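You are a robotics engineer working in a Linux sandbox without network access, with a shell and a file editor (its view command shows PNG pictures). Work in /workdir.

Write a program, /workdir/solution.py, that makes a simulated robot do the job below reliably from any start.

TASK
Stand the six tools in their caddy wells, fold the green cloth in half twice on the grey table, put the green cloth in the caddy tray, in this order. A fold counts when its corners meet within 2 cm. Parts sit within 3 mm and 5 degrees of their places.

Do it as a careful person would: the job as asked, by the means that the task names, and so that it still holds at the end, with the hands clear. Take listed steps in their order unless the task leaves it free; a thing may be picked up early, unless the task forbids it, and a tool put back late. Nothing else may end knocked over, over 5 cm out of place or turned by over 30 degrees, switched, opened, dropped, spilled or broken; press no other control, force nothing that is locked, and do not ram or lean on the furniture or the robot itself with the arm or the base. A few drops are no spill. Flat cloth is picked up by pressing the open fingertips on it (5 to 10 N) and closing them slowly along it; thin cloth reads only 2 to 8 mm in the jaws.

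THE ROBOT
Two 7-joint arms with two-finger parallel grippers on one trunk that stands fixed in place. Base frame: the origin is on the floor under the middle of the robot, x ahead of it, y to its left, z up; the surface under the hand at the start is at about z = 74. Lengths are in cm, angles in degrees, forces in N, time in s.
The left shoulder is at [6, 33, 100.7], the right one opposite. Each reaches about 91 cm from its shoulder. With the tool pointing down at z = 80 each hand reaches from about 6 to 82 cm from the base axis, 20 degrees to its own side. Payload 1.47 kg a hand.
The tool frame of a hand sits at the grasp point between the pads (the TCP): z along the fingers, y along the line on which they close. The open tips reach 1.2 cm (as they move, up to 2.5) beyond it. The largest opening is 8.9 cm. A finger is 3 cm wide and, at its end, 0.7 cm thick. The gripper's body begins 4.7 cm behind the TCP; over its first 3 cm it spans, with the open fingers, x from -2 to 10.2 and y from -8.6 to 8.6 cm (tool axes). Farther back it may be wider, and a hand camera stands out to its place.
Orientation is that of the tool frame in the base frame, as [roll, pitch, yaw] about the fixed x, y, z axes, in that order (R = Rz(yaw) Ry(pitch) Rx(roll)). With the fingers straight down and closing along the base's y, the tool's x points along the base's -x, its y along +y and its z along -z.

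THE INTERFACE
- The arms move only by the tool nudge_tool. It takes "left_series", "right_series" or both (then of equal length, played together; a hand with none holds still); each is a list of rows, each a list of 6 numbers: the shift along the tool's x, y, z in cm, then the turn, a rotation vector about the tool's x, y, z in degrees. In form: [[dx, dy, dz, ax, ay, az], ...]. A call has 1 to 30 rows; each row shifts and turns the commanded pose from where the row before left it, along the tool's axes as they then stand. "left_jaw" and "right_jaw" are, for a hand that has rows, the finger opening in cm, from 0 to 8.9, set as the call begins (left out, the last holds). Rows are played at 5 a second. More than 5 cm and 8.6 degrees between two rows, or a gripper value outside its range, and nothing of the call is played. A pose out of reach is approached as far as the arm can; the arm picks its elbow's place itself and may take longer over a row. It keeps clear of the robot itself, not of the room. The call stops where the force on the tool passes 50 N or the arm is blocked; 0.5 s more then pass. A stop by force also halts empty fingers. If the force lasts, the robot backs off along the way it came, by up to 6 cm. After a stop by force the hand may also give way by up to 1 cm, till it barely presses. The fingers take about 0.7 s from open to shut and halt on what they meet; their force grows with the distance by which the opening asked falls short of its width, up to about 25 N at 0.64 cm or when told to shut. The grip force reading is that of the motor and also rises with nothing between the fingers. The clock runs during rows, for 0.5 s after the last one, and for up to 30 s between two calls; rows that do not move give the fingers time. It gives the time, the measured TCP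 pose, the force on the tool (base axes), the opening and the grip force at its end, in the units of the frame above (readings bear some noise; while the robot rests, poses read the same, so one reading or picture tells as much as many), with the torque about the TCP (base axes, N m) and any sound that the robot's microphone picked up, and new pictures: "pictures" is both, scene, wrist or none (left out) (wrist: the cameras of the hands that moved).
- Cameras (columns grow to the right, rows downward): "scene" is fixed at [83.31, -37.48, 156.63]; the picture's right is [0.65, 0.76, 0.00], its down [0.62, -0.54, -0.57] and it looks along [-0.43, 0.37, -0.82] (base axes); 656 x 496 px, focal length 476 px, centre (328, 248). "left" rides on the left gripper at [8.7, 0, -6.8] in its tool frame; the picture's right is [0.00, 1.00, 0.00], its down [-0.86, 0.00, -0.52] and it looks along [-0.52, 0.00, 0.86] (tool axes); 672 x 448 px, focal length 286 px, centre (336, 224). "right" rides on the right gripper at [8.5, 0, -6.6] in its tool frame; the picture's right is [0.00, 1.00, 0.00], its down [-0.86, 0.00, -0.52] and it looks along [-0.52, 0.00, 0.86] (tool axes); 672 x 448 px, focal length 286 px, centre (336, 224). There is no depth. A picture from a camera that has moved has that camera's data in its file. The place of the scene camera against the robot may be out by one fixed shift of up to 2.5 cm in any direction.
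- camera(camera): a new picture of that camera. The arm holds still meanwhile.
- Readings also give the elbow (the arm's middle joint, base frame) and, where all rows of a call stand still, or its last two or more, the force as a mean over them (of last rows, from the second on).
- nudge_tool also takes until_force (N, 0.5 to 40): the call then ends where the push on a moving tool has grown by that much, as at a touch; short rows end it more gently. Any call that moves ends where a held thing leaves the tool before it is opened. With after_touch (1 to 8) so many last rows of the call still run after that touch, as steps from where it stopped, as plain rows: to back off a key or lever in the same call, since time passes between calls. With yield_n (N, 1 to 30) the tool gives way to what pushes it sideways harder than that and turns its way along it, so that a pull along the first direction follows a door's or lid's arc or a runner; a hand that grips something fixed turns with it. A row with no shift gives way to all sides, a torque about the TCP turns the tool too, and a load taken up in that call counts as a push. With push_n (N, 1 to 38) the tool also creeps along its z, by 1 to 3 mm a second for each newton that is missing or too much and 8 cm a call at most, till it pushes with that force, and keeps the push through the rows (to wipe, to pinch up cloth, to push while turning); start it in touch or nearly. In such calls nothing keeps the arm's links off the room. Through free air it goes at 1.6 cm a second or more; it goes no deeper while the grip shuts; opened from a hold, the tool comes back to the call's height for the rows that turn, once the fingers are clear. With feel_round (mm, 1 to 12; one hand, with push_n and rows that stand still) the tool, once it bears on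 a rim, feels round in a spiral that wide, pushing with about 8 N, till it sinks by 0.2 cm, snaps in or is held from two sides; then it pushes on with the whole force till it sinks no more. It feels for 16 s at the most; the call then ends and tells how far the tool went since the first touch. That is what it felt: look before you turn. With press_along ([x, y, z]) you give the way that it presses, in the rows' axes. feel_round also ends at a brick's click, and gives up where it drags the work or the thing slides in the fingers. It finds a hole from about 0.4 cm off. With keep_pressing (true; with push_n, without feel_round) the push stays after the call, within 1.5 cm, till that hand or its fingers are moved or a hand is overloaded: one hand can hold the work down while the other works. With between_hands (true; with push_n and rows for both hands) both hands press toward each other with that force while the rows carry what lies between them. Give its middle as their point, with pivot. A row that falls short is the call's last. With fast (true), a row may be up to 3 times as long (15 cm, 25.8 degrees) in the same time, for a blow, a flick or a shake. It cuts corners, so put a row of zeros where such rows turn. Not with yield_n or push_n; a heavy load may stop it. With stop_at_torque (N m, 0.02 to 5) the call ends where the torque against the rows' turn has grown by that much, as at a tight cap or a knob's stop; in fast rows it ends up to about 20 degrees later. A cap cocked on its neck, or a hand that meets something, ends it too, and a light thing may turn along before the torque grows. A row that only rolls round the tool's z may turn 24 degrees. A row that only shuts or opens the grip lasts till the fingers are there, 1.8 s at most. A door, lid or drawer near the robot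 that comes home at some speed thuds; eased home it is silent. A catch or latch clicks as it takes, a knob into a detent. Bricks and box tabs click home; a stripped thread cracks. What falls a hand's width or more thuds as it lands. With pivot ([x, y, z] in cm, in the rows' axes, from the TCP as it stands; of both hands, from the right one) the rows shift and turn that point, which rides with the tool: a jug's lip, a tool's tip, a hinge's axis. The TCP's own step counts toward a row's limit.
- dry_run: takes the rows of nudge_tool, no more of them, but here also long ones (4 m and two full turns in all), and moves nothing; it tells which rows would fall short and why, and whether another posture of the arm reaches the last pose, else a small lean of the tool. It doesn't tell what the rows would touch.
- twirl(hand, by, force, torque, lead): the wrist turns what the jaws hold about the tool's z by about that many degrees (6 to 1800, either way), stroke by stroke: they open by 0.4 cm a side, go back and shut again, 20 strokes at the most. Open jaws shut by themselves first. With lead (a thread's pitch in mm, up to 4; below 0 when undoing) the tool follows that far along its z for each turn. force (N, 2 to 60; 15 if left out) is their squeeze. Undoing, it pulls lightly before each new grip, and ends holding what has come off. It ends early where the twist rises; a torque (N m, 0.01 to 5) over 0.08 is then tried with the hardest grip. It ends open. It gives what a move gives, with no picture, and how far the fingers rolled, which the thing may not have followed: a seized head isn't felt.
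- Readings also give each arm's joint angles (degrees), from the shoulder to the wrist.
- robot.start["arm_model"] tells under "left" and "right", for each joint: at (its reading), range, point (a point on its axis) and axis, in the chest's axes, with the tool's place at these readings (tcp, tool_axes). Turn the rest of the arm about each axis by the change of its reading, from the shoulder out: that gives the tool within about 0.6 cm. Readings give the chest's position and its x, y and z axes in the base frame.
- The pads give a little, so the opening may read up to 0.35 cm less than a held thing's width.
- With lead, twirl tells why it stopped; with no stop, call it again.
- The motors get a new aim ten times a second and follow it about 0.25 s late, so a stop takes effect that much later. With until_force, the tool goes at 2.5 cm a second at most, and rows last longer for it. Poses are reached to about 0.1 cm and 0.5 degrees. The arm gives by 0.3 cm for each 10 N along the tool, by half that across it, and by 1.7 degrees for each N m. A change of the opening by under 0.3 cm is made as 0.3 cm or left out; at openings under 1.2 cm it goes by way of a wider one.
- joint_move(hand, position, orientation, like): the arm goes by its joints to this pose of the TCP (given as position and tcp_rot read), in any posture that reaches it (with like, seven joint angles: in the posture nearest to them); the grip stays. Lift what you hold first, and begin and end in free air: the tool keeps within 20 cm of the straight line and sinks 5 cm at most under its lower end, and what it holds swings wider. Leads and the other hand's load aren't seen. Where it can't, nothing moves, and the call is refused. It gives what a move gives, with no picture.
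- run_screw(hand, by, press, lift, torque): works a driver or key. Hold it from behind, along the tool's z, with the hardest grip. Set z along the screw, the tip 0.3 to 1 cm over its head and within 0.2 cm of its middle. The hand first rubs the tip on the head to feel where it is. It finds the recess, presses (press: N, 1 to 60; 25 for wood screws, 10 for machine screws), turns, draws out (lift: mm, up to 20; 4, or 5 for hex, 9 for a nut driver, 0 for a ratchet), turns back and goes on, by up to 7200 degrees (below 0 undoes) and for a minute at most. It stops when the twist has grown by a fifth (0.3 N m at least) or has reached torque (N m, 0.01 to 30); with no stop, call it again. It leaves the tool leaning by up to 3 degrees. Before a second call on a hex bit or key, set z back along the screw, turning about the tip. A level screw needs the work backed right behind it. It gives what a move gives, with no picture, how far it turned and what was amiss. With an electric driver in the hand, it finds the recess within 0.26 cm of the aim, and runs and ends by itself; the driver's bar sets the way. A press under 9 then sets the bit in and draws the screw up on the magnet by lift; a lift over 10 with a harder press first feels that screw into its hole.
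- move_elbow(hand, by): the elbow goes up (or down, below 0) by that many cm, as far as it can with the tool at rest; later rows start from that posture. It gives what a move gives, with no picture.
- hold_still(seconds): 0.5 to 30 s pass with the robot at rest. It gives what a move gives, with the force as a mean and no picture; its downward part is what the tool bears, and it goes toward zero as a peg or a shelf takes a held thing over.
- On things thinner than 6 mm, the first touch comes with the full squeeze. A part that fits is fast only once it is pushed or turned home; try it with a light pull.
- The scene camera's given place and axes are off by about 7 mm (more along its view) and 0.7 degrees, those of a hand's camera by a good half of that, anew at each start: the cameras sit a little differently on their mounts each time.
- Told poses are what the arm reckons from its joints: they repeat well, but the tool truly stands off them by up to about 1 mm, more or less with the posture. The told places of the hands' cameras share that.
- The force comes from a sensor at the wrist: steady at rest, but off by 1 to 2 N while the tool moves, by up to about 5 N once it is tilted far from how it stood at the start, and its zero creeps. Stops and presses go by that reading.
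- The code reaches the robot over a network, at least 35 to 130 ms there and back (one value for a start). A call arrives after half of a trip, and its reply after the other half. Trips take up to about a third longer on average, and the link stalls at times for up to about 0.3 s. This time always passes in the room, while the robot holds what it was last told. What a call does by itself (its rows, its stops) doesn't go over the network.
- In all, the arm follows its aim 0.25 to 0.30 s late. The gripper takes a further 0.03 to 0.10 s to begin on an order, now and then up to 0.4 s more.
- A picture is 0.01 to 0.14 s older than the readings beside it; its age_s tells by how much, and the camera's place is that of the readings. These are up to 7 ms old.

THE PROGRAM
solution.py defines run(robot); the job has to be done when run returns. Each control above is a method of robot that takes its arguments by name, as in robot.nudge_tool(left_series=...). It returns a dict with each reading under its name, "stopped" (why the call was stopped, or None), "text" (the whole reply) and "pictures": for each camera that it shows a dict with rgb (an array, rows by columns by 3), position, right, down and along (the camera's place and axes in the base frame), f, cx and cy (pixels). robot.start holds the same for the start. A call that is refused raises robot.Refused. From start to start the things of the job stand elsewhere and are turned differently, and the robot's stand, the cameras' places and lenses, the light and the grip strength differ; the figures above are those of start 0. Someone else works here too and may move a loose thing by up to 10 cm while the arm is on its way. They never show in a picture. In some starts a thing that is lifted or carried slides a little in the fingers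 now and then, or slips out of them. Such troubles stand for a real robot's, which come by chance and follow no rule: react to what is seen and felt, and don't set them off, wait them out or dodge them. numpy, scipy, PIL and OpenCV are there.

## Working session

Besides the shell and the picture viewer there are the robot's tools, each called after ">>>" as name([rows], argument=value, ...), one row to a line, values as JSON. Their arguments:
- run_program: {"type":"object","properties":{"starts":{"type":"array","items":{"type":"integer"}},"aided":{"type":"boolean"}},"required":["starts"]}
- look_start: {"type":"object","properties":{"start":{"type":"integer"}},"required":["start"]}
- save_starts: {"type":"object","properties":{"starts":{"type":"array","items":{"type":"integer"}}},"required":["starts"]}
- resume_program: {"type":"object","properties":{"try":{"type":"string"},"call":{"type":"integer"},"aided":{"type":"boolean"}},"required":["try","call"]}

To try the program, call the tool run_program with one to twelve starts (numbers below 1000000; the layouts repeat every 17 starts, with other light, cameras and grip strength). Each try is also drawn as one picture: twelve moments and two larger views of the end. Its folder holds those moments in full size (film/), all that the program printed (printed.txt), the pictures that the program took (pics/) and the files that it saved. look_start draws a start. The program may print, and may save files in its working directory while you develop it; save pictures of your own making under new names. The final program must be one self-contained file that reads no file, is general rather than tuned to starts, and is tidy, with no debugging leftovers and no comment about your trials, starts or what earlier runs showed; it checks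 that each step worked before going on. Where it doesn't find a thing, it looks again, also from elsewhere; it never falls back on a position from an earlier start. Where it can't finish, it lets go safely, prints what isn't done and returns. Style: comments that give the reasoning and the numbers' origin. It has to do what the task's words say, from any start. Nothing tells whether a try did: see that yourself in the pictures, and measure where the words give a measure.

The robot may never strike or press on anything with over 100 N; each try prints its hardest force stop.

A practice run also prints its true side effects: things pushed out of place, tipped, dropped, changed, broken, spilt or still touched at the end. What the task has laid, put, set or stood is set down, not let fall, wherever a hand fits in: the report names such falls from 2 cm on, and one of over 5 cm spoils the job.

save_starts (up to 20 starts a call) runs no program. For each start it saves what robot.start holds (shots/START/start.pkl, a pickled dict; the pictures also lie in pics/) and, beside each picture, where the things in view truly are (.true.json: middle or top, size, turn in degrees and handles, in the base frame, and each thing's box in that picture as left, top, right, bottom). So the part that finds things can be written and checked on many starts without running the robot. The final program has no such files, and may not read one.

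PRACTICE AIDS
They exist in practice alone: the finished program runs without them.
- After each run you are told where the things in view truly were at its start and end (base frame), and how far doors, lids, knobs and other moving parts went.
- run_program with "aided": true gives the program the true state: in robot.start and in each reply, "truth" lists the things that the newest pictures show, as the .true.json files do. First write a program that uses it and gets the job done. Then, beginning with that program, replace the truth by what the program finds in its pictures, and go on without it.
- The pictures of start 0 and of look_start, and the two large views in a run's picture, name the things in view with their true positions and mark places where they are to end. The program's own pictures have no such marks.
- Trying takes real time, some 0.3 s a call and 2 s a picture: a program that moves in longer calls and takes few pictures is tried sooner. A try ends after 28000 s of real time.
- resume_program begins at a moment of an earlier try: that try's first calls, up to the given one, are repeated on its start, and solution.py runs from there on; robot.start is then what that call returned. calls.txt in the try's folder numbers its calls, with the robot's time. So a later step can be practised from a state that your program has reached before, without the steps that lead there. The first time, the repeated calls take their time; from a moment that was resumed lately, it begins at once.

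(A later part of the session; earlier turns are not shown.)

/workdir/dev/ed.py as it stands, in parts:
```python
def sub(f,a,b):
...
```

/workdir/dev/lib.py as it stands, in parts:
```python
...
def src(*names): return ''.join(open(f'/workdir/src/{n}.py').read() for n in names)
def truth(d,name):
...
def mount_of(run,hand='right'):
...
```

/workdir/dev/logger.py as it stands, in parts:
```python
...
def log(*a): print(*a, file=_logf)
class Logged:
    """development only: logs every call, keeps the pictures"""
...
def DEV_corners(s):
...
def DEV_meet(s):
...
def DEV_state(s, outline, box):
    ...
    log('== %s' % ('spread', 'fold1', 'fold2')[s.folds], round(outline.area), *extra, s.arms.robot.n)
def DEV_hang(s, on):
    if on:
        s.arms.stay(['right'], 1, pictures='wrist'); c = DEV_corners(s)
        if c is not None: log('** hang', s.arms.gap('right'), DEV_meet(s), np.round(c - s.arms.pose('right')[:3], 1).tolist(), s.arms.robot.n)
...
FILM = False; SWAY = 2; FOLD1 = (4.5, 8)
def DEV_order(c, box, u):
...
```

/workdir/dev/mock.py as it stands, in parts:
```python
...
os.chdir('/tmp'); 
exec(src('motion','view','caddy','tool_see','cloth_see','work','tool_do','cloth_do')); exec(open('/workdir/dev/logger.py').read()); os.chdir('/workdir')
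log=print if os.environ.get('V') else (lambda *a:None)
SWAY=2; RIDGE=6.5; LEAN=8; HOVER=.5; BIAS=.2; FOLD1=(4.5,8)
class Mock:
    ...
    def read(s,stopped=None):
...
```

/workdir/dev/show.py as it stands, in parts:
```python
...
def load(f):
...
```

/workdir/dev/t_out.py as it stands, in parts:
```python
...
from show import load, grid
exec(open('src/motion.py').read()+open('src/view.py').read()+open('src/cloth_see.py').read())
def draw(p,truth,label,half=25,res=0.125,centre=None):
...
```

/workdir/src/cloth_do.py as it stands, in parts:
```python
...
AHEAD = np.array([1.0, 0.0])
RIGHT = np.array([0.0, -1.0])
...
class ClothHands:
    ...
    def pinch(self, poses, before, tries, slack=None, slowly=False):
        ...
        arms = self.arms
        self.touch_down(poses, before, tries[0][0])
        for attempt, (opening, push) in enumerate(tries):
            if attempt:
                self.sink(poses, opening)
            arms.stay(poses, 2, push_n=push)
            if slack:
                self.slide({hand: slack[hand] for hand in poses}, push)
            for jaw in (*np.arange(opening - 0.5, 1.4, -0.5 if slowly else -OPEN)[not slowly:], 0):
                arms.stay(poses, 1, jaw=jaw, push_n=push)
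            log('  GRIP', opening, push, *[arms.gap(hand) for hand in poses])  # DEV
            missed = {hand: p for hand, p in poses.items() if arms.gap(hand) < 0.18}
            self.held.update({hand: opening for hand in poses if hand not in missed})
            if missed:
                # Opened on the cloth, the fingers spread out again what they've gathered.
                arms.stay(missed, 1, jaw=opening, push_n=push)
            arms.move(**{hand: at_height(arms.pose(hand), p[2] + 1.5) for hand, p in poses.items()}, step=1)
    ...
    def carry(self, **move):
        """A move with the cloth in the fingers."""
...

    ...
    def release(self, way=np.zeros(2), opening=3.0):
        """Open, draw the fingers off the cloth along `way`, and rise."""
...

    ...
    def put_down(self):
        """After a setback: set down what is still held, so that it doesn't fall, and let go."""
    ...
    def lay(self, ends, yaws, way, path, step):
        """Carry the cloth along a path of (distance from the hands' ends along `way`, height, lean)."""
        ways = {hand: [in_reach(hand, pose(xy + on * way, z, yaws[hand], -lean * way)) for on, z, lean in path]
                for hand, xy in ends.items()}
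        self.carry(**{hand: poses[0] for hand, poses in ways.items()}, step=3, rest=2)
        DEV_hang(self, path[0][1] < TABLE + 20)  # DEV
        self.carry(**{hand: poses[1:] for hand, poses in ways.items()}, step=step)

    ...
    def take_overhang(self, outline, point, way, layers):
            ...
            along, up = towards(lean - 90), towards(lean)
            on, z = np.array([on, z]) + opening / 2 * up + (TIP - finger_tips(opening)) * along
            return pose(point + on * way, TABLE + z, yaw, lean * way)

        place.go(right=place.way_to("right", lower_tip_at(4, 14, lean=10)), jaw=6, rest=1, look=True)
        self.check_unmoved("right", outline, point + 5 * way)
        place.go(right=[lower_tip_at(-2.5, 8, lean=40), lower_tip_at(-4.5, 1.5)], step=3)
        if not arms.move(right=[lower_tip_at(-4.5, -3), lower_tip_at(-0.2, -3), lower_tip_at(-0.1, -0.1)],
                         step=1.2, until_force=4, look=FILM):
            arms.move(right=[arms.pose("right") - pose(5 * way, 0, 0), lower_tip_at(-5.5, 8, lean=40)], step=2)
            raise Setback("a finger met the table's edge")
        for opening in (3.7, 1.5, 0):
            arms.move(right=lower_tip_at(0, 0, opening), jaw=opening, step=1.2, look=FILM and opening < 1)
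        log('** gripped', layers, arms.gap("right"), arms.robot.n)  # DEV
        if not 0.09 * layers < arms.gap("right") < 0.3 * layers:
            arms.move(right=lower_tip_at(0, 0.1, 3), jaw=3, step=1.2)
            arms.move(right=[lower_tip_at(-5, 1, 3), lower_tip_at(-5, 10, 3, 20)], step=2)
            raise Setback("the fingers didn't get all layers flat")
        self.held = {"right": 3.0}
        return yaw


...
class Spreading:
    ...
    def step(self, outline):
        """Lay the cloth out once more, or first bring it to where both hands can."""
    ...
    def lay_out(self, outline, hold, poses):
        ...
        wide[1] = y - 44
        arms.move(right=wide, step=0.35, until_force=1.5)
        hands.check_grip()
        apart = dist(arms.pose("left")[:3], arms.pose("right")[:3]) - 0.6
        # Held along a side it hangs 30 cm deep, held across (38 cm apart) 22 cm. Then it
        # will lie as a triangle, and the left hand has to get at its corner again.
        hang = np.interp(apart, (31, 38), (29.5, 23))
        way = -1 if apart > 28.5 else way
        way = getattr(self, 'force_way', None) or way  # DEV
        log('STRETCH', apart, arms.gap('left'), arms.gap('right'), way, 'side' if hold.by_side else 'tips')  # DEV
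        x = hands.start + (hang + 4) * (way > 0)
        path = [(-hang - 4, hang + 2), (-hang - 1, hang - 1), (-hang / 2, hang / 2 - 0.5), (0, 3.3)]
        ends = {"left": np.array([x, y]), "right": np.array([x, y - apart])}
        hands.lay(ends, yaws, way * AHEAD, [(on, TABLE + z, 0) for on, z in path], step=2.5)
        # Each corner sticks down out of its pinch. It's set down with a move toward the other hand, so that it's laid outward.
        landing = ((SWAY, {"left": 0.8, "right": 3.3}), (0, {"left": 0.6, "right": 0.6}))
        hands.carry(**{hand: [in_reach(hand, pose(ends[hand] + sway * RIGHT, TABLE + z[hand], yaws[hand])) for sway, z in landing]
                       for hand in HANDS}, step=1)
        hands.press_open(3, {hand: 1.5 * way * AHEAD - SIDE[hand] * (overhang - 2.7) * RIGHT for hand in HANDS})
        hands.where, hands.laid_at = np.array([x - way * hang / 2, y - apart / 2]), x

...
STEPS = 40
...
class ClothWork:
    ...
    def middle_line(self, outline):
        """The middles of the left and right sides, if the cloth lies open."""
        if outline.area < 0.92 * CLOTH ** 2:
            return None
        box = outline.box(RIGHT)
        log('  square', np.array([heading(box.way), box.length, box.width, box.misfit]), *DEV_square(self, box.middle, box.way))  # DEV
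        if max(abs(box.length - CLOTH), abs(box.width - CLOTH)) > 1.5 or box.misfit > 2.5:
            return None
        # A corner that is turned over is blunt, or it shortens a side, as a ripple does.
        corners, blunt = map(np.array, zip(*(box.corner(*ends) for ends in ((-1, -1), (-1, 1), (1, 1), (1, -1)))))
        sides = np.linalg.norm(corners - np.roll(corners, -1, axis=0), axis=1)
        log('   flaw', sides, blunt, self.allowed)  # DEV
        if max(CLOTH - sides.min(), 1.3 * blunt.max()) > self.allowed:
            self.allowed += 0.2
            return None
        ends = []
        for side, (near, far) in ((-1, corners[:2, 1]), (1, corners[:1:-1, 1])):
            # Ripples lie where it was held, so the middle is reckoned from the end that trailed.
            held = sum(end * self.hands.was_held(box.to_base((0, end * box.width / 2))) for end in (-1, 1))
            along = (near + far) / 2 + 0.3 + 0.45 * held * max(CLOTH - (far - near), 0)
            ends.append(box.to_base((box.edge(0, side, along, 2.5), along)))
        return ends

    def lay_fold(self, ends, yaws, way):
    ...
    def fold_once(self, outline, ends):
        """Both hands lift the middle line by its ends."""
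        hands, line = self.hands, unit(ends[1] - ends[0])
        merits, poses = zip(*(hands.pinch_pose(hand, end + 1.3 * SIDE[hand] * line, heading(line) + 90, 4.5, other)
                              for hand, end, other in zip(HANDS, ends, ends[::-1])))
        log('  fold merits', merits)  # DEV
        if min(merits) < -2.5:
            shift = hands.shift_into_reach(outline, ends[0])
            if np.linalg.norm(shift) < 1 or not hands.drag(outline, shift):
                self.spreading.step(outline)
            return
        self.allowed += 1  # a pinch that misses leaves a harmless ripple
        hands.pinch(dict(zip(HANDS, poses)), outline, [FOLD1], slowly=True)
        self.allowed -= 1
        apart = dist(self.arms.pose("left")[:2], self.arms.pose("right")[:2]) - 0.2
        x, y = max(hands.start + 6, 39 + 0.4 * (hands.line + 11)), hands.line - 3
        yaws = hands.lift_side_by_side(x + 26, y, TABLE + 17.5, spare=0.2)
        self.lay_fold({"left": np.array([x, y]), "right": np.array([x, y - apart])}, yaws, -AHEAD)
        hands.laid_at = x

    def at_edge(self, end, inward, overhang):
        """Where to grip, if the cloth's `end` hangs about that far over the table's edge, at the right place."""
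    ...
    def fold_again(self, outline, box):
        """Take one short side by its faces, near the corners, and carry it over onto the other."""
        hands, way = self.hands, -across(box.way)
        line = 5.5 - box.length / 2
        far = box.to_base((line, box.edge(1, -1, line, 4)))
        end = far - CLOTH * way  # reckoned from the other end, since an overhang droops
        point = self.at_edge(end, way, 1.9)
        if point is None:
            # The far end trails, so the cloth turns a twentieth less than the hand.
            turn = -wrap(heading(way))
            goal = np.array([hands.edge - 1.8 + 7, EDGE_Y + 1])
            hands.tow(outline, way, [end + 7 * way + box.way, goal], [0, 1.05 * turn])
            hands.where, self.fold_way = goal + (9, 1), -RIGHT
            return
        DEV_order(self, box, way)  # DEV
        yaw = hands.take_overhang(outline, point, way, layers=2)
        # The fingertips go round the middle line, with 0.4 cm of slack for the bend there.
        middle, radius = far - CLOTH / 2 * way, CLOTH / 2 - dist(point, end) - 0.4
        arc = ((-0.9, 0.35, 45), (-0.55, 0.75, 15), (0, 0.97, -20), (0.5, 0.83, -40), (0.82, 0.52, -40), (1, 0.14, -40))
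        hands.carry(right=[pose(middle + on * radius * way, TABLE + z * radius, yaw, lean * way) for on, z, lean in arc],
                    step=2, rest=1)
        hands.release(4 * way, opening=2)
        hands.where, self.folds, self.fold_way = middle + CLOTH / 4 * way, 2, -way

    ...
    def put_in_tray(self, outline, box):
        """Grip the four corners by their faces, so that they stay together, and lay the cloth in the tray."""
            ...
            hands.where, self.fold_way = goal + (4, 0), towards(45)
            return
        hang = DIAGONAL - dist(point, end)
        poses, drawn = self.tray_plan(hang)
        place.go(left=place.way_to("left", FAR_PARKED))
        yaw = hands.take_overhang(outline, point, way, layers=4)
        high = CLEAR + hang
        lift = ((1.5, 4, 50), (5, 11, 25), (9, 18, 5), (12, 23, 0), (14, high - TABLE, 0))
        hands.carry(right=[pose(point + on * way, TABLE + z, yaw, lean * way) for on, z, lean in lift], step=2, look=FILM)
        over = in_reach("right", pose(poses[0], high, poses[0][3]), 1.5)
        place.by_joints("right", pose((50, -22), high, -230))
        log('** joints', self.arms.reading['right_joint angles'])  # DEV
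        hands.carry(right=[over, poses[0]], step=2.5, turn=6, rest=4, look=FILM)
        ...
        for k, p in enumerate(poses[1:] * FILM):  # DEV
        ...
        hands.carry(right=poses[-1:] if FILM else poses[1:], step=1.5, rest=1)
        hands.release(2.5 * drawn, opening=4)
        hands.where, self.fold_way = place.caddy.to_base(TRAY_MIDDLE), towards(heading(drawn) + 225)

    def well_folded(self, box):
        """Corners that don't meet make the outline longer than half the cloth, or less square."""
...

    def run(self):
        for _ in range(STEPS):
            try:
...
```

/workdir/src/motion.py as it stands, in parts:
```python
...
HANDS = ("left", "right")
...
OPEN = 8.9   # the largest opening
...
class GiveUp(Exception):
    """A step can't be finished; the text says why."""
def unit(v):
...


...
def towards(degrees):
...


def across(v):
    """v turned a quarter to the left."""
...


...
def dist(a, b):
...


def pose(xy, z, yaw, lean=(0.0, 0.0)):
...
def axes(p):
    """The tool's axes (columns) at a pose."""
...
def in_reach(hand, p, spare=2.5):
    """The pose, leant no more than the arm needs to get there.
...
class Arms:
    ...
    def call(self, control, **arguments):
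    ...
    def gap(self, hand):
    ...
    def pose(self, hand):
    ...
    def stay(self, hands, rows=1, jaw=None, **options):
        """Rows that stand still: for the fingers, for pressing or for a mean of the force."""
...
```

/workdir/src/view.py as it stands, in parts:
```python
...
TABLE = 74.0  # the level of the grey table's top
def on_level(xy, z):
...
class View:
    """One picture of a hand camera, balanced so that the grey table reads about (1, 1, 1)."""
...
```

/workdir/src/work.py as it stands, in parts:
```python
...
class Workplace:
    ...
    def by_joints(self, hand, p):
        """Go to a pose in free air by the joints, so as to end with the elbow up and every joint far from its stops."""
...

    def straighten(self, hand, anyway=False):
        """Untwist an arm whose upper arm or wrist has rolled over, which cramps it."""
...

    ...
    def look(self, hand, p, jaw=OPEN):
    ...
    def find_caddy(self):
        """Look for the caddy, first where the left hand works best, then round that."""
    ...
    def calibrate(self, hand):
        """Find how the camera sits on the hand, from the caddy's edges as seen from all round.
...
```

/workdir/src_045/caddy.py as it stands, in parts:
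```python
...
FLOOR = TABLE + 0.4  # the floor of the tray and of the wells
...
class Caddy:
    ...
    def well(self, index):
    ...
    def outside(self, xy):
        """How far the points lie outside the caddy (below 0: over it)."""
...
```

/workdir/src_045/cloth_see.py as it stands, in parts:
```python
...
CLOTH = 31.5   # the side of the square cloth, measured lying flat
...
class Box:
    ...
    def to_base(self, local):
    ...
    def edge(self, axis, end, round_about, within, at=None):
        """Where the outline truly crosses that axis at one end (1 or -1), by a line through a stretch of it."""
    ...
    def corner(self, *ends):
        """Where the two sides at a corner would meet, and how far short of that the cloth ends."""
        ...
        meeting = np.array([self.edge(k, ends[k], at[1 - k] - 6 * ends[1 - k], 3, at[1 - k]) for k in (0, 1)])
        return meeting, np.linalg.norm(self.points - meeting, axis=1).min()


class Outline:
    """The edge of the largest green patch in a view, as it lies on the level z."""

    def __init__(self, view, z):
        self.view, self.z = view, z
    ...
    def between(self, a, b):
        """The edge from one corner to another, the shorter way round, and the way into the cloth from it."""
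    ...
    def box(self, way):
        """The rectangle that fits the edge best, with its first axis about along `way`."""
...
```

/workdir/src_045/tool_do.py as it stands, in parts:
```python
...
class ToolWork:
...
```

View /workdir/viz/a.png

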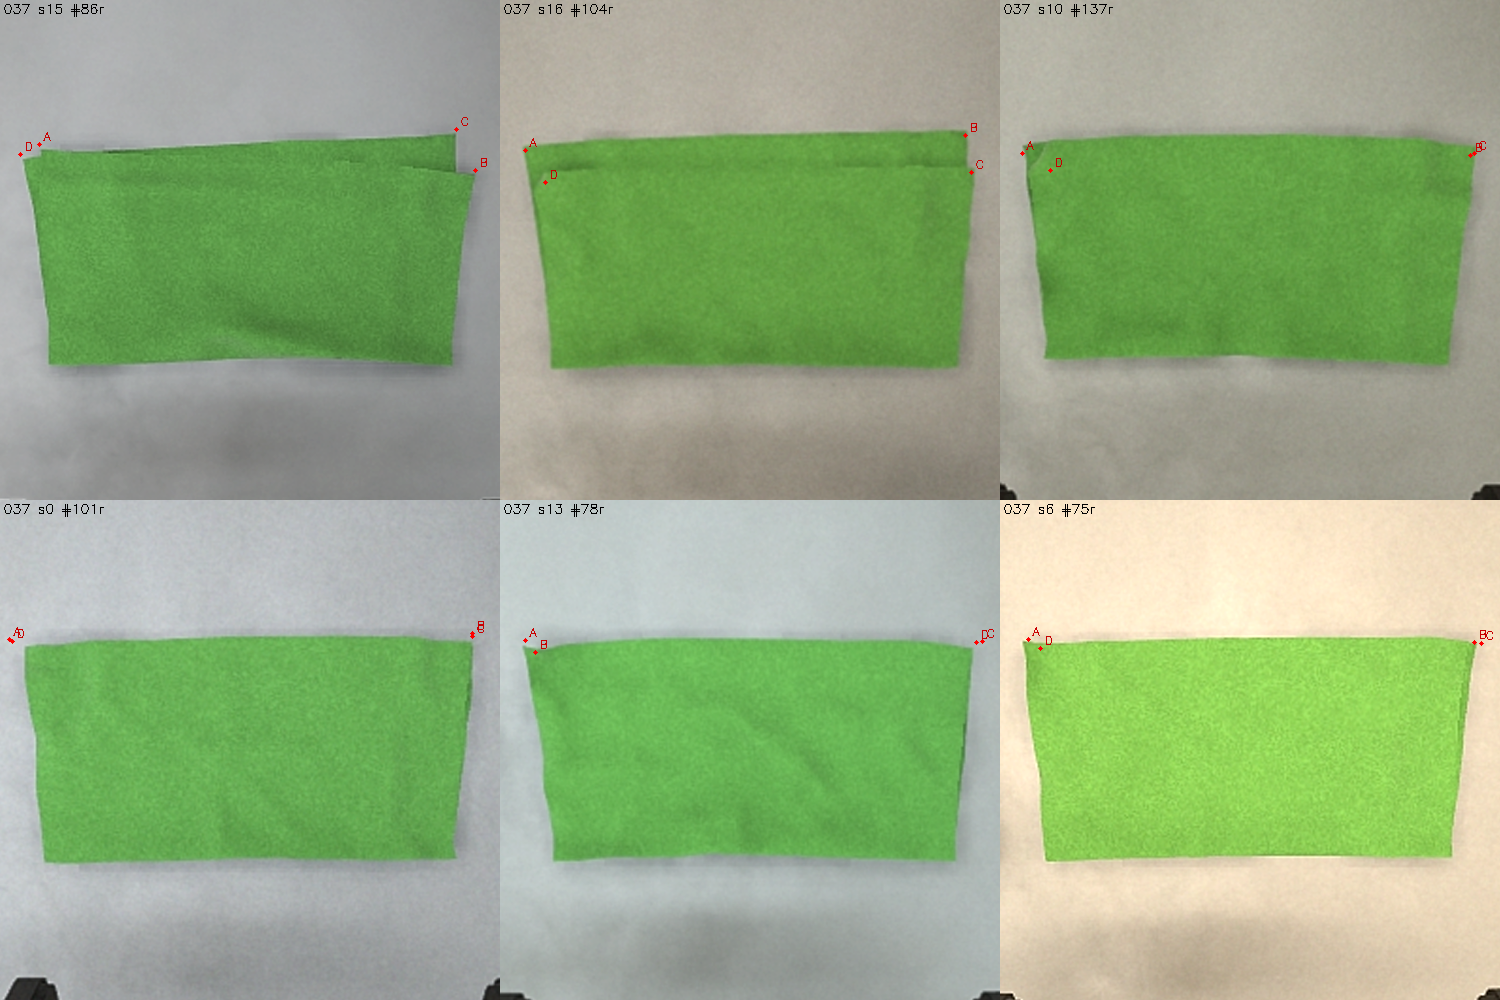

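```bash
cd /workdir; cat > dev/t_f1.py <<'E'
from lib import *
exec(src('motion','view','caddy','cloth_see'))
np.set_printoptions(precision=1,suppress=True,linewidth=200)
rows=[]
for run in sorted(glob.glob('runs/03[3-9]_*')+glob.glob('runs/04*')):
    L=open(run+'/log.txt').read().split('\n')
    sel=[int(l.split()[-1]) for l in L if re.match(r'(== fold1|\*\* fold1 )',l) and l.split()[-1].isdigit()][:1]
    for n in sel:
        f=f'{run}/r{n:03d}.pkl'
        if not glob.glob(f) or run[5:8]>'037': continue
        d=load(f); t=truth(d,'green cloth')
        if 'right' not in d['pictures'] or not t: continue
        C=np.array(t['own_corners']); o=Outline(View(d['pictures']['right'],mount_of(run)),TABLE+.24); b=o.box(np.array([-1.,0]))
        if b.width<25: continue
        cs,bl=map(np.array,zip(*(b.corner(*e) for e in ((-1,-1),(-1,1),(1,1),(1,-1)))))
        s=np.linalg.norm(cs-np.roll(cs,-1,0),axis=1)
        l=np.c_[(C[:,:2]-b.middle)@b.axes.T,C[:,2]-74.1]; e=[]
        for sg in (1,-1):
            p=l[l[:,1]*sg>0]; p=p[np.argsort(-p[:,2])]
            e.append(p[0]-p[-1])
        print(run[5:].ljust(12),n,'ends',s[[1,3]],'open %.1f crease %.1f'%(s[0],s[2]),'blunt',bl[[1,0]],'mis %.1f'%b.misfit,' err',*e, 'skew %.1f'%((cs[0,1]+cs[1,1]-cs[2,1]-cs[3,1])/2))
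E
python3 dev/t_f1.py
```

```text
033_start0   183 ends [14.1 15.7] open 32.7 crease 31.2 blunt [0.8 0.1] mis 1.1  err [-0.8 -1.   0.3] [-0.3 -0.7  0.5] skew 0.6
033_start1   168 ends [16.  15.9] open 31.6 crease 30.8 blunt [0.4 0.3] mis 1.6  err [ 0.8 -0.2  0.8] [-0.2  0.3  1.2] skew 0.4
033_start10  222 ends [15.7 16.2] open 32.0 crease 31.6 blunt [0.9 0. ] mis 1.5  err [-0.3 -0.9  1.7] [-2.6 -0.3  0. ] skew -0.0
033_start15  190 ends [14.6 16.3] open 34.3 crease 31.0 blunt [0.4 0.5] mis 2.5  err [ 0.4 -5.6  1.5] [1.2 3.  0.2] skew -0.1
033_start2   168 ends [16.  17.4] open 32.7 crease 31.1 blunt [0.7 0.9] mis 0.6  err [-0.6 -0.8  1.1] [ 2.8 -0.7  0.5] skew -0.2
033_start3   186 ends [15.7 15.8] open 32.0 crease 31.8 blunt [0.1 0.4] mis 0.6  err [0.  0.4 0.4] [-0.1  0.4  0.8] skew -0.0
033_start5   162 ends [15.8 15.7] open 33.0 crease 31.3 blunt [0.4 0.9] mis 0.8  err [ 0.1 -1.3  0.7] [ 0.9 -1.   0.7] skew -0.4
033_start8   143 ends [16.2 16. ] open 32.1 crease 31.6 blunt [1.7 0.1] mis 2.0  err [-0.4 -2.2  1.2] [1.9 1.4 0.2] skew -0.1
036_start0   92 ends [16.3 15.8] open 32.2 crease 31.6 blunt [0.4 0.2] mis 0.3  err [-0.1 -0.4  0.6] [-0.2 -0.3  0.6] skew 0.1
036_start1   93 ends [16.1 16.9] open 32.9 crease 31.0 blunt [0.5 1.1] mis 0.7  err [-0.5 -1.4  0.2] [ 3.  -0.8  0.5] skew 0.0
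036_start10  130 ends [16.1 16.2] open 32.2 crease 31.2 blunt [0.4 0.3] mis 0.7  err [ 0.  -2.   0.1] [-1.9 -1.7  0.2] skew 0.1
036_start13  107 ends [15.9 15.9] open 31.8 crease 31.3 blunt [0.1 0.2] mis 1.7  err [-0.2  0.1  0.7] [0.1 0.3 0.4] skew -0.0
036_start15  86 ends [17.4 15.8] open 33.2 crease 31.2 blunt [1.4 0.4] mis 0.7  err [3.2 0.8 0.8] [-0.3  1.3  1. ] skew 0.4
036_start2   86 ends [16.1 15.7] open 32.4 crease 30.8 blunt [0.6 0.4] mis 0.6  err [-0.2 -0.9  0.2] [ 0.  -0.1  0.6] skew -0.1
036_start3   87 ends [16.1 15.8] open 32.6 crease 31.9 blunt [0.6 1.1] mis 0.9  err [-0.2 -0.9  0.3] [ 0.9 -1.1  0. ] skew -0.2
036_start6   75 ends [16.1 15.9] open 33.3 crease 31.2 blunt [0.6 1.5] mis 1.1  err [-0.3 -1.4  0.4] [ 1.4 -1.6  0. ] skew -0.1
036_start7   68 ends [16.2 15.8] open 31.9 crease 31.2 blunt [0.1 0.2] mis 0.5  err [-1.7 -0.1  0. ] [-0.3 -0.1  0.2] skew 0.6
036_start8   73 ends [17.3 16.2] open 34.4 crease 31.9 blunt [2.6 1.9] mis 1.6  err [-3.  -2.4  0.1] [-1.6  3.1  0.2] skew -0.0
037_start0   101 ends [15.9 15.8] open 32.3 crease 31.6 blunt [0.5 0.5] mis 0.5  err [-0.1 -0.2  0.5] [-0.1 -0.1  0.2] skew 0.3
037_start10  137 ends [16.2 15.6] open 32.4 crease 31.1 blunt [0.6 0.4] mis 0.7  err [-0.1  0.2  0.2] [-1.  -1.6  0.6] skew 0.1
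037_start13  78 ends [16.  15.6] open 32.3 crease 31.2 blunt [0.5 0.3] mis 0.9  err [ 0.1 -0.4  0.1] [-0.6 -0.3  0.9] skew -0.6
037_start15  86 ends [17.1 15.9] open 33.1 crease 31.5 blunt [1.9 0.4] mis 1.0  err [2.9 1.2 1. ] [-0.6  1.5  0.4] skew 0.3
037_start16  104 ends [17.1 16.5] open 32.3 crease 31.7 blunt [0.8 0.3] mis 0.6  err [2.5 0.6 0.1] [2.2 1.4 0.3] skew -0.2
037_start2   67 ends [16.1 15.9] open 32.6 crease 30.9 blunt [0.5 0.2] mis 0.5  err [-0.1 -0.7  0.6] [-0.2 -0.9  0.4] skew 0.0
037_start3   83 ends [16.  15.6] open 32.3 crease 31.6 blunt [0.4 0.4] mis 0.5  err [-0.3 -0.5  0.8] [ 0.1 -0.7  0.1] skew 0.0
037_start6   75 ends [16.1 15.8] open 32.5 crease 31.5 blunt [0.4 0.4] mis 0.4  err [ 0.  -0.7  0.5] [-0.4 -0.4  1. ] skew 0.0
037_start8   85 ends [15.9 15.8] open 32.2 crease 31.1 blunt [0.3 0.3] mis 0.6  err [-0.1 -0.3  0.3] [ 0.2 -0.1  0.9] skew -0.2
```

```bash
cd /workdir; grep -h '^\*\* catch' runs/*/log.txt | cut -c10-90 | sort | awk '{print}' | head -80; sed -n 1,67p dev/m_catch.py | cut -c1-200 | head -50; grep -E '^(==|STRETCH|  hold|  GRIP)' runs/046_start0/log.txt | cut -c1-150 | head -50
```

```text
base -7 gap 0.36 0.36 top 2.7 bottom 3.4 [ 3.41  2.74 -0.   -0.  ] 192
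base 0 gap 0.68 0.39 top 5.3 bottom 5.4 [2.9  2.41 2.61 2.8 ] 145
edge -7 gap 0.24 0.24 top 3.3 bottom 1.2 [2.88 0.42 0.52 0.68] 153
edge -7 gap 0.41 0.41 top 2.0 bottom 2.9 [ 3.74 -0.82 -0.82  2.81] 111
edge 0 gap 0.28 0.28 top 4.2 bottom 0.6 [0.1  2.02 2.17 0.49] 110
edge 7 gap 1.01 1.01 top 5.1 bottom 3.0 [1.58 3.53 1.62 1.38] 113
hard 0 gap 0.24 0.24 top 5.0 bottom 5.1 [2.39 2.52 2.61 2.58] 116
hard 0 gap 0.4 0.36 top 5.2 bottom 5.2 [2.37 2.38 2.86 2.86] 163
hard 0 gap 0.42 0.42 top 5.8 bottom 5.0 [2.4  2.91 2.9  2.6 ] 148
hard 0 gap 0.67 0.36 top 7.3 bottom 2.2 [2.39 2.2  2.3  2.58] 78
hard 0 gap 0.8 0.48 top 5.2 bottom 4.6 [2.4 2.8 2.3 2.3] 125
hard 7 gap 0.52 0.47 top 0.1 bottom 3.0 [0.   0.07 3.03 0.  ] 162
lean -7 gap 0.4 0.32 top 4.7 bottom 4.0 [3.78 0.88 0.88 3.1 ] 124
lean -7 gap 0.44 0.32 top 1.1 bottom 2.4 [ 1.12  0.1  -0.    2.32] 223
lean -7 gap 0.76 0.36 top 2.8 bottom 0.0 [-0.    0.1  -0.71  3.4 ] 125
lean 0 gap 0.29 0.29 top 5.9 bottom 5.7 [2.2 2.3 3.6 3.5] 93
lean 0 gap 0.36 0.36 top 4.8 bottom 4.4 [2.2 2.6 2.2 2.2] 85
lean 7 gap 0.3 0.27 top 3.0 bottom 4.1 [4.1  2.99 0.   0.  ] 159
light 0 gap 0.48 0.48 top 5.0 bottom 4.5 [2.1 2.9 2.4 2.1] 102
light 0 gap 0.68 0.36 top 6.5 bottom 5.1 [3.9 2.6 2.4 2.7] 190
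light 7 gap 0.64 0.36 top 0.1 bottom 3.1 [3.09 0.08 0.   0.  ] 114
light 7 gap 0.99 0.99 top 1.5 bottom 0.5 [0.   1.48 0.49 0.  ] 102
pre -7 gap 0.35 0.35 top 2.3 bottom 3.5 [2.38 1.3  1.02 1.11] 150
pre -7 gap 0.44 0.44 top 3.9 bottom 4.1 [3.62 0.3  0.2  3.92] 120
pre 0 gap 0.4 0.4 top 10.9 bottom 4.4 [3.71 4.78 4.38 2.41] 156
pre 7 gap 0.43 0.43 top 5.9 bottom 5.9 [2.22 2.32 3.62 3.73] 181
pre 7 gap 0.76 0.73 top -0.4 bottom 1.0 [ 0.89 -0.35 -1.26  1.3 ] 134
ridge gap 0.28 top 1.3 bottom 1.2 207
ridge gap 0.32 top 1.3 bottom 1.4 200
ridge gap 0.32 top 1.4 bottom 0.8 200
ridge gap 0.36 top 1.7 bottom 1.3 185
ridge gap 0.36 top 2.5 bottom 0.9 239
ridge gap 0.4 top 1.2 bottom 1.0 179
ridge gap 0.43 top 1.4 bottom 1.0 185
ridge gap 0.84 top 1.4 bottom 1.2 157
slow -7 gap 0.91 0.88 top 1.7 bottom 1.3 [ 1.81 -0.1  -0.    1.32] 179
slow -7 gap 0.95 0.95 top 2.6 bottom 0.6 [ 0.  -0.1  2.7  0.6] 176
slow -7 gap 0.97 0.88 top 3.0 bottom 1.4 [ 2.9  0.1 -0.   1.4] 195
slow 7 gap 0.4 0.4 top 3.3 bottom 3.3 [0.61 0.7  2.61 2.71] 110
slow 7 gap 1.04 1.0 top 3.8 bottom 2.4 [1.8  1.99 0.89 1.5 ] 142
squeeze gap 0.32 top 7.4 bottom 5.8 205
squeeze gap 0.36 top 5.7 bottom 4.7 184
squeeze gap 0.44 top 5.9 bottom 4.5 190
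squeeze gap 0.53 top 9.4 bottom 2.9 244
squeeze gap 0.68 top 4.3 bottom 3.7 205
squeeze gap 0.88 top 2.9 bottom 3.4 212
squeeze gap 0.94 top 2.9 bottom 2.1 162
squeeze gap 0.94 top 3.6 bottom 2.3 190
wide -7 gap 0.4 0.4 top 4.9 bottom 4.2 [3.3  3.79 1.09 0.89] 132
wide -7 gap 0.73 0.32 top 4.1 bottom 5.3 [2.27 1.57 1.87 3.78] 156
wide 0 gap 0.64 0.52 top 11.6 bottom 4.4 [4.4 4.5 4.3 2.8] 97
wide 7 gap 0.43 0.43 top 3.7 bottom 3.9 [0.1  3.93 3.55 0.  ] 100
wide 7 gap 0.44 0.44 top 0.9 bottom 3.0 [0.   0.87 3.   0.  ] 212
wide 7 gap 0.8 0.73 top 6.3 bottom 5.0 [2.71 2.71 3.6  2.31] 132
wide 7 gap 0.84 0.84 top 3.3 bottom 1.2 [0.   3.33 1.23 0.  ] 178
STEPS = 12; DOUBLE = (4.5, 5); BIAS = 0.15; SWAY = 0
def snapc(c):
    c.arms.stay(['right'], 1, pictures='wrist'); return DEV_corners(c)
def close(c, opening, push, slow, to=0):
    c.arms.stay(['right'], 2, push_n=push)
    if slow:
        for g in np.arange(opening - 0.5, max(to, 1.4), -0.5): c.arms.stay(['right'], 1, jaw=g, push_n=push)
    c.arms.stay(['right'], 1, jaw=to, push_n=push)
# name: opening, push, slow, across (toward free edge), lean, pre
VAR = {'base': (4.5, 6, 0, 0, 0, 0), 'slow': (4.5, 6, 1, 0, 0, 0), 'light': (4.5, 3, 1, 0, 0, 0), 'hard': (4.5, 10, 1, 0, 0, 0),
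       'wide': (7, 6, 1, 0, 0, 0), 'pre': (4.5, 6, 0, 0, 0, 1), 'edge': (4, 6, 0, 7, -15, 0), 'lean': (4.5, 6, 0, 0, 15, 0)}
def catch(c, name, along):
    hands, arms = c.hands, c.arms
    opening, push, slow, off, lean, pre = VAR[name]
    o = hands.look(1); box = o.box(c.fold_way); C0 = DEV_corners(c)
    log('== before', box.size, DEV_meet(c))
    way = across(box.way) * np.sign(across(box.way) @ RIGHT)
    point = box.middle + along * way - off * box.way
    p = hands.pinch_pose('right', point, heading(way), 6)[1]; p[4:] = -lean * box.way
    if pre:
        q = p.copy(); q[:2] += (box.length / 2 - 1.2) * box.way
        c.place.go(right=c.place.way_to('right', at_height(q, TABLE + 4)), jaw=6.5)
        arms.move(right=at_height(q, TABLE - 0.5), step=0.45, until_force=3)
        close(c, 6.5, 6, 0)
        arms.move(right=at_height(q, TABLE + 1.2), step=1); arms.stay(['right'], 1, jaw=opening); snapc(c)
        c.place.go(right=[at_height(q, TABLE + 2), at_height(p, TABLE + 2)], step=2)
    else:
        c.place.go(right=c.place.way_to('right', at_height(p, TABLE + 3)), jaw=opening)
    arms.move(right=at_height(p, TABLE - 0.5), step=0.45, until_force=3)
    close(c, opening, push, slow); gap = arms.gap('right'); hands.held = {'right': opening}
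    arms.move(right=at_height(p, TABLE + 4), step=1.5); C2 = snapc(c)
    s = np.sign((C0[:, :2] - box.middle) @ way); inward = -s * ((C2 - C0)[:, :2] @ way)
    top = np.array([C0[k, 2] >= C0[s == s[k], 2].max() for k in range(4)])
    log('** catch', name, along, 'gap', gap, arms.gap('right'), 'top %.1f bottom %.1f' % (inward[top].sum(), inward[~top].sum()), inward, arms.robot.n)
    hands.press_open(push)
def relay(c):
    hands = c.hands
    o = hands.look(1); box = o.box(c.fold_way); log('== before relay', box.size, DEV_meet(c))
    ends = sorted((box.to_base((box.edge(0, 1, s * (box.width / 2 - 3), 2) - 0.3, s * box.width / 2)) for s in (1, -1)), key=lambda p: -p[1])
    c.folds = 0; c.fold_once(o, ends); c.folds = 1
def run(robot):
    global SWAY
    rng = np.random.default_rng(int(abs(sum(robot.start['left_joint angles']) * 100 + sum(robot.start['right_position']) * 1000)))
    place = Workplace(Logged(robot)); place.find_caddy()
    for t in place.tools:
        tr = place.arms.robot.truth(t.name)
        if tr: t.foot = on_level(tr['centre'][:2], FLOOR)
    place.calibrate('right')
    c = ClothWork(place); c.allowed = 2.5; lays = 0; SWAY = rng.choice([0, 1.5])
    for k in range(7):
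== fold1 504 [16.11 31.78  0.49] MEET [0.2, 0.5, 31.3, 31.4, 31.5, 31.6] [42.81  4.16] 1
== fold1 466 [16.   29.42  1.17] MEET [0.2, 2.1, 29.5, 29.6, 31.0, 31.1] [67.75 -4.06] 8
== spread 467 9
  hold 2.4 [ 51.31 -44.63] [ 22.77 -45.08] True 5.4 [ 4.5 28.5]
  hold 2.3 [ 51.64 -60.25] [ 21.1  -60.35] True 6.9 [ 4.5 30. ]
  hold 0.3 [ 51.31 -44.63] [ 21.1  -60.35] False 3.3 [ 4.5 30. ]
== spread 503 17
  hold 7.9 [ 56.19 -16.88] [ 24.19 -17.29] True 7.9 None
  hold 5.3 [ 55.68 -32.38] [ 24.98 -33.18] True 7.3 None
  hold 3.3 [ 56.19 -16.88] [ 24.98 -33.18] False 3.4 None
  GRIP 3.2 6 0.15 0.2
  GRIP 4.2 8 0.53
STRETCH 21.195094969383145 0.48 0.2 -1 side
== spread 494 43
  hold 6.7 [ 41.01 -11.75] [ 41.47 -43.39] True 7.0 None
  hold 4.0 [ 26.25 -11.55] [ 26.27 -43.16] True 4.1 None
  hold 1.3 [ 26.25 -11.55] [ 41.47 -43.39] False 1.3 None
  GRIP 3.2 6 0.24 0.24
STRETCH 20.898201897534786 0.24 0.24 1 side
== spread 973 62
  hold 3.9 [ 32.94 -14.52] [ 32.83 -42.81] True 3.9 None
  hold 3.9 [ 64.1  -11.18] [ 64.17 -42.67] True 4.8 None
  hold 1.9 [ 64.17 -42.67] [ 32.83 -42.81] True 5.7 [-7.5 12. ]
  GRIP 3.2 6 0.24 0.41
STRETCH 19.851144187730103 0.24 0.15 -1 side
== spread 960 81
  hold 6.7 [56.79 -9.24] [ 58.08 -40.17] True 6.7 None
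  hold 2.5 [ 58.08 -40.17] [ 26.68 -41.64] True 5.8 [-1.5 10.5]
  hold 0.3 [ 26.32 -15.27] [ 26.68 -41.64] True -0.0 None
  GRIP 3.2 6 0.48 0.24
STRETCH 20.889581187621744 0.24 0.24 1 side
```

```bash
cd /workdir; cp -r src src_048; cat dev/ed.py; cat > /tmp/e1.py <<'E'
import sys; sys.path.insert(0,'dev')
from ed import *
f='src/cloth_see.py'
sub(f,'''        return meeting, np.linalg.norm(self.points - meeting, axis=1).min()
''','''        return meeting, np.linalg.norm(self.points - meeting, axis=1).min()

    def corners(self):
        """The four corners in turn, how blunt each is, and the side from each to the next; the first is the back."""
        corners, blunt = map(np.array, zip(*(self.corner(*ends) for ends in ((-1, -1), (-1, 1), (1, 1), (1, -1)))))
        return corners, blunt, np.linalg.norm(corners - np.roll(corners, -1, axis=0), axis=1)
''')
f='src/cloth_do.py'
sub(f,'''        corners, blunt = map(np.array, zip(*(box.corner(*ends) for ends in ((-1, -1), (-1, 1), (1, 1), (1, -1)))))
        sides = np.linalg.norm(corners - np.roll(corners, -1, axis=0), axis=1)
''','''        corners, blunt, sides = box.corners()
''')
sub(f,'''            ends.append(box.to_base((box.edge(0, side, along, 2.5), along)))
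''','''            ends.append(box.to_base((box.edge(0, side, along, 2.5), along)))
        DEV_aim(self, ends)  # DEV
''')
sub(f,"along = (near + far) / 2 + 0.3 + 0.45","along = (near + far) / 2 + 0.15 + 0.45")
sub(f,"for jaw in (*np.arange(opening - 0.5, 1.4, -0.5 if slowly else -OPEN)[not slowly:], 0):","for jaw in (*np.arange(opening - 0.5, 1.4, -0.5), 0) if slowly else (0,):")
sub(f,"[FOLD1], slowly=True)","[(4.5, 8)], slowly=True)")
sub(f,"landing = ((SWAY, ","landing = ((2, ")
sub(f,"        way = getattr(self, 'force_way', None) or way  # DEV\n","")
sub(f,"step=1.2, until_force=4, look=FILM):","step=1.2, until_force=4):")
sub(f,"jaw=opening, step=1.2, look=FILM and opening < 1)","jaw=opening, step=1.2)")
sub(f,"""        log('** gripped', layers, arms.gap("right"), arms.robot.n)  # DEV
        if not 0.09 * layers < arms.gap("right") < 0.3 * layers:""","""        DEV_shot(self, 'gripped %d' % layers)  # DEV
        # Flat layers read 0.13 cm each; a hem that has curled under adds as much again.
        if not 0.09 * layers < arms.gap("right") < 0.18 * layers:""")
sub(f,"        DEV_hang(self, path[0][1] < TABLE + 20)  # DEV\n","")
# fold 2
sub(f,"        end = far - CLOTH * way  # reckoned from the other end, since an overhang droops","        end = far - (CLOTH - 0.2) * way  # reckoned from the other end, since an overhang droops")
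sub(f,"""        # The fingertips go round the middle line, with 0.4 cm of slack for the bend there.
        middle, radius = far - CLOTH / 2 * way, CLOTH / 2 - dist(point, end) - 0.4""","""        # The fingertips go round the middle line.
        middle = (far + end) / 2
        radius = dist(middle, point)""")
sub(f,"        DEV_order(self, box, way)  # DEV\n","")
between(f,"        hands.carry(right=[pose(point + on * way, TABLE + z, yaw, lean * way) for on, z, lean in lift]","        hands.release(2.5 * drawn",
'''        hands.carry(right=[pose(point + on * way, TABLE + z, yaw, lean * way) for on, z, lean in lift], step=2)
        DEV_shot(self, 'lifted')  # DEV
        # With the elbow out, as it is from the grip, the arm wouldn't get across to the tray.
        place.raise_elbow("right")
        DEV_shot(self, 'elbow')  # DEV
        via = pose((46, -22), high, np.clip(poses[0][3], -270, -150))
        hands.carry(right=[via, in_reach("right", pose(poses[0], high, poses[0][3]), 1.5), poses[0]], step=2.5, turn=6, rest=4)
        DEV_shot(self, 'over')  # DEV
        hands.carry(right=poses[1:], step=1.5, rest=1)
        DEV_shot(self, 'laid')  # DEV
''')
between(f,"    def well_folded(self, box):","    def run(self):",'''    def well_folded(self, outline, box):
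        """Whether the outline is that of the folded cloth with its corners together.

        A layer that ends 1.2 cm short leaves the other 0.6 cm longer than the 15.9 cm of
        a true half. One that lies askew widens the open side and notches its corner.
        """
        if np.abs(box.size - (CLOTH / 2, CLOTH / self.folds)).max() > 2.5 or box.misfit > 3.2:
            return False
        _, blunt, sides = box.corners()
        log('** sides', self.folds, sides, blunt, DEV_layers(self, box))  # DEV
        if outline.points[:, 0].min() < self.place.table.near + 0.5:
            return True  # it droops over the table's edge, and was measured before it was slid there
        if not STRICT: return True  # DEV
        if self.folds == 1:
            return np.all(np.abs(sides[1::2] - 15.9) < 0.6) and sides[0] < 32.7 and blunt[:2].max() < 0.85
        return np.all(np.abs(sides - 15.9) < 1)

''')
s=open(f).read()
s=s[:s.index("    def run(self):")]+'''    def step(self, setbacks):
        """Look at the cloth and do what it needs next; returns whether it lies folded in the tray."""
        outline = self.hands.look(self.folds)
        box = outline.box(self.fold_way)
        DEV_state(self, outline, box)  # DEV
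        # After three setbacks running, the cloth is laid out anew.
        if self.folds and (setbacks >= 3 or not self.well_folded(outline, box)):
            self.folds = 0
        if self.folds == 2 and self.place.caddy.outside(box.middle) < 0:
            return True
        if self.folds == 2:
            self.put_in_tray(outline, box)
        elif self.folds == 1:
            self.fold_again(outline, box)
        elif setbacks < 3 and (ends := self.middle_line(outline)) is not None:
            self.fold_once(outline, ends)
        else:
            self.spreading.step(outline)
        return False

    def run(self):
        setbacks = 0
        for _ in range(STEPS):
            try:
                if self.step(setbacks):
                    return
                setbacks = 0
            except Setback as setback:
                log('SETBACK', setback)  # DEV
                setbacks += 1
                self.hands.put_down()
                for hand in HANDS if setbacks > 1 else ():
                    self.place.straighten(hand, anyway=True)
        raise GiveUp("the cloth won't lie as it should")
'''
open(f,'w').write(s)
f='src/work.py'
sub(f,"    def straighten(self, hand, anyway=False):",'''    def raise_elbow(self, hand):
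        """Bring the elbow up while the hand stays where it is."""
        self.arms.call("move_elbow", hand=hand, by=40)
        if abs(self.arms.reading[hand + "_joint angles"][2]) > 50:
            self.by_joints(hand, self.arms.pose(hand))

    def straighten(self, hand, anyway=False):''')
f='dev/logger.py'
s=open(f).read()
s=s[:s.index("def DEV_hang")]+'''def DEV_shot(s, label):
    s.arms.stay(['right'], 1, pictures='wrist'); c = DEV_corners(s)
    if c is not None: log('**', label, s.arms.gap('right'), DEV_meet(s), np.round(c - s.arms.pose('right')[:3], 1).tolist(), s.arms.reading['right_joint angles'], s.arms.robot.n)
def DEV_aim(s, ends):
    C = DEV_corners(s)
    if C is None: return
    line = ends[1] - ends[0]; a, b = (C[:, :2] - np.mean(ends, axis=0)) @ line, (C[:, :2] - np.mean(ends, axis=0)) @ across(line)
    pairs = [(int(np.argmax(k * a + b)), int(np.argmax(k * a - b))) for k in (-1, 1)]
    log('** aim1', *['%.1f' % ((e - C[list(p), :2].mean(0)) @ across(unit(line))) for e, p in zip(ends, pairs)])
def DEV_layers(s, box):
    c = DEV_corners(s)
    if c is None: return ''
    l = np.c_[(c[:, :2] - box.middle) @ box.axes.T, c[:, 2] - TABLE]; l = l[np.argsort(-l[:, 2])]
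    if s.folds == 2: return ' '.join(str(np.round(p - l[3], 1)) for p in l[:3]) + ' max ' + DEV_meet(s).split()[-1][:-1]
    return ' '.join(str(np.round(p[0] - p[-1], 1)) for p in (l[l[:, 1] > 0], l[l[:, 1] < 0]) if len(p))
STRICT = True
'''
open(f,'w').write(s)
E
python3 /tmp/e1.py; grep -n 'FILM\|NOLAY\|SWAY\|FOLD1' src/*.py
cat > dev/m_all.py <<'E'

STRICT = False; LIMIT = 900
def run(robot):
    place = Workplace(Logged(robot))
    place.find_caddy()
    for hand in ("right", "left"):
        place.calibrate(hand)
    ToolWork(place).run()
    log('TOOLS DONE', place.arms.reading['time_s'])
    c = ClothWork(place); step = c.step
    def limited(n):
        if place.arms.reading['time_s'] > LIMIT + 100 * c.folds: raise GiveUp('time')
        return step(n)
    c.step = limited
    try:
        c.run()
        print('DONE'); log('DONE', place.arms.reading['time_s'])
    except (Setback, GiveUp) as e:
        print('END', e); log('END', e)
    except Exception as e:
        import traceback; log('CRASH', traceback.format_exc()); print('CRASH', e)
E
python3 dev/build.py dev/m_all.py; cat dev/mock.py | cut -c1-200
```

```text
def sub(f,a,b):
    f='/workdir/'+f; s=open(f).read(); assert s.count(a)==1,(f,a,s.count(a)); open(f,'w').write(s.replace(a,b))
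def between(f,a,b,new):
    f='/workdir/'+f; s=open(f).read(); i=s.index(a); j=s.index(b,i+1) if b else len(s); open(f,'w').write(s[:i]+new+s[j:])
2022 lines
"""kinematic stand-in for the robot: runs the cloth actions on saved outlines to catch coding errors"""
from lib import *
import os
os.chdir('/tmp'); 
exec(src('motion','view','caddy','tool_see','cloth_see','work','tool_do','cloth_do')); exec(open('/workdir/dev/logger.py').read()); os.chdir('/workdir')
log=print if os.environ.get('V') else (lambda *a:None)
SWAY=2; RIDGE=6.5; LEAN=8; HOVER=.5; BIAS=.2; FOLD1=(4.5,8)
class Mock:
    Refused=KeyError; n=0
    def __init__(s):
        s.P={'left':pose((34,14),102,90),'right':pose((40,-40),110,-180)}; s.S={h:(p[:3]-TIP*axes(p)[:,2],axes(p)) for h,p in s.P.items()}; s.g={'left':8.9,'right':8.9}; s.yaw={h:p[3] for h,p in s.P.i
    def truth(s,n): return None
    def read(s,stopped=None):
        r={'stopped':stopped,'pictures':{}}
        for h,(t,R) in s.S.items():
            tip=t+TIP*R[:,2]; j7=SIDE[h]*(s.yaw[h]-heading(tip[:2]-SHOULDER[h][:2]))-180
            if abs(j7)>172: print('   J7',h,round(j7),tip)
            r.update({h+'_position':t,h+'_tcp_rot':Rotation.from_matrix(R).as_euler('xyz',degrees=True),h+'_finger_gap':s.g[h],h+'_grip_force':20,h+'_force':[0,0,0],h+'_joint angles':[0]*6+[j7]})
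        return r
    def nudge_tool(s,**a):
        hs=[h for h in HANDS if h+'_series' in a]; n=len(a[hs[0]+'_series']); assert all(len(a[h+'_series'])==n for h in hs) and 1<=n<=30
        s.t+=n*.2+.6; json.dumps(a)
        for h in hs:
            if h+'_jaw' in a: s.g[h]=max(a[h+'_jaw'],.7)
        for k in range(n):
            for h in hs:
                row=np.array(a[h+'_series'][k]); assert np.linalg.norm(row[:3])<5 and np.linalg.norm(row[3:])<8.6,row
                t,R=s.S[h]; s.S[h]=(t+R@row[:3],R@Rotation.from_rotvec(row[3:],degrees=True).as_matrix()); s.yaw[h]+=wrap(heading(-s.S[h][1][:2,0])-s.yaw[h])
            if 'until_force' in a and (any(s.S[h][0][2]<TABLE+2.6 for h in hs) or (a['until_force']==1.5 and hs==['right'] and dist(s.S['left'][0],s.S['right'][0])>22 and s.S['right'][0][2]>100)): ret
        return s.read()
def setup(run):
    L=[l for l in open(run+'/log.txt') if l.startswith('calibrated')][-1]
    place=Workplace(Mock()); place.caddy=Caddy(np.array(re.findall(r'\[([^\]]*)\]',L)[0].split(),float)); place.table.near,place.table.left=map(float,L.split()[-2:])
    for t in place.tools: t.foot=on_level(place.caddy.well(t.well),FLOOR)
    return place
Outline.agreement=lambda *a:1
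for run in sorted(glob.glob('runs/'+sys.argv[1])):
    for l in open(run+'/log.txt'):
        if not l.startswith(('== spread','== fold')): continue
        n=int(l.split()[-1]); d=load(f'{run}/r{n:03d}.pkl'); v=View(d['pictures']['right'],mount_of(run)); o=Outline(v,TABLE+.12)
        place=setup(run); place.view=lambda h:v; c=ClothWork(place); c.allowed=3
        try:
            if 'fold1' in l: c.fold_again(o,o.box(-AHEAD)); w='f2'
            elif 'fold2' in l: c.put_in_tray(o,o.box(RIGHT)); w='tray'
            elif (e:=c.middle_line(o)) is not None: c.fold_once(o,e); w='f1'
            else: c.spreading.step(o); w='sp'
        except Setback as s: w='SB '+str(s); c.hands.put_down()
        print(run[5:],n,w,'%.0fs'%place.arms.robot.t,end='; ')
    print()
```

```bash
cd /workdir; python3 - <<'E'
import sys; sys.path.insert(0,'dev')
from ed import *
f='src/cloth_do.py'
sub(f,"point = self.at_edge(end, way, 1.9)","point = self.at_edge(end, way, 1.75)")
sub(f,"hands.edge - 1.8 + 7","hands.edge - 1.65 + 7")
f='dev/mock.py'
s=open(f).read()
s=s[:s.index("def setup(run):")]+'''    def move_elbow(s,**a): json.dumps(a); return s.read()
    def joint_move(s,**a): json.dumps(a); return s.read()
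def setup(run):
    if not any(l.startswith('calibrated') for l in open(run+'/log.txt')): run='runs/037_start0'
    L=[l for l in open(run+'/log.txt') if l.startswith('calibrated')][-1]
    place=Workplace(Mock()); place.caddy=Caddy(np.array(re.findall(r'\\[([^\\]]*)\\]',L)[0].split(),float)); place.table.near,place.table.left=map(float,L.split()[-2:])
    for t in place.tools: t.foot=on_level(place.caddy.well(t.well),FLOOR)
    return place,run
Outline.agreement=lambda *a:1
STRICT=False
for run in sorted(glob.glob('runs/'+sys.argv[1])):
    for l in open(run+'/log.txt'):
        if not l.startswith(('== spread','== fold')): continue
        place,cal=setup(run)
        n=int(l.split()[-1]); d=load(f'{run}/r{n:03d}.pkl'); v=View(d['pictures']['right'],mount_of(cal)); o=Outline(v,TABLE+.12)
        place.view=lambda h:v; c=ClothWork(place); c.allowed=3; c.hands.look=lambda f:o; c.hands.edge=23.5 if place.table.near>22 else 18.5
        c.folds=int(l[7]) if 'fold' in l else 0
        if c.folds: c.fold_way=(-AHEAD if c.folds==1 else -AHEAD) if o.points[:,0].min()>c.hands.edge else (-RIGHT if c.folds==1 else towards(45))
        Mock.thick=.25*max(c.folds,1); w='f%d'%c.folds
        try: c.step(0)
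        except Setback as s: w='SB '+str(s); c.hands.put_down()
        print(run[5:],n,w,'>',c.folds,'%.0fs'%place.arms.robot.t,end='; ')
    print()
'''
s=s.replace("max(a[h+'_jaw'],.7)","max(a[h+'_jaw'],s.thick)")
open(f,'w').write(s)
E
python3 dev/mock.py 048_start0;  python3 dev/mock.py '037_start[02]'; python3 dev/build.py dev/m_all.py
```

```text
048_start0 1 f1 > 1 13s; 048_start0 12 SB a finger met the table's edge > 1 11s; 048_start0 25 f2 > 2 15s; 048_start0 32 SB a finger met the table's edge > 2 14s; 
037_start0 8 f0 > 0 35s; 037_start0 35 f0 > 0 36s; 037_start0 54 f0 > 1 27s; 037_start0 80 f0 > 1 27s; 
037_start2 8 f0 > 0 34s; 037_start2 27 f0 > 0 37s; 037_start2 46 f0 > 1 27s; 
2022 lines
```

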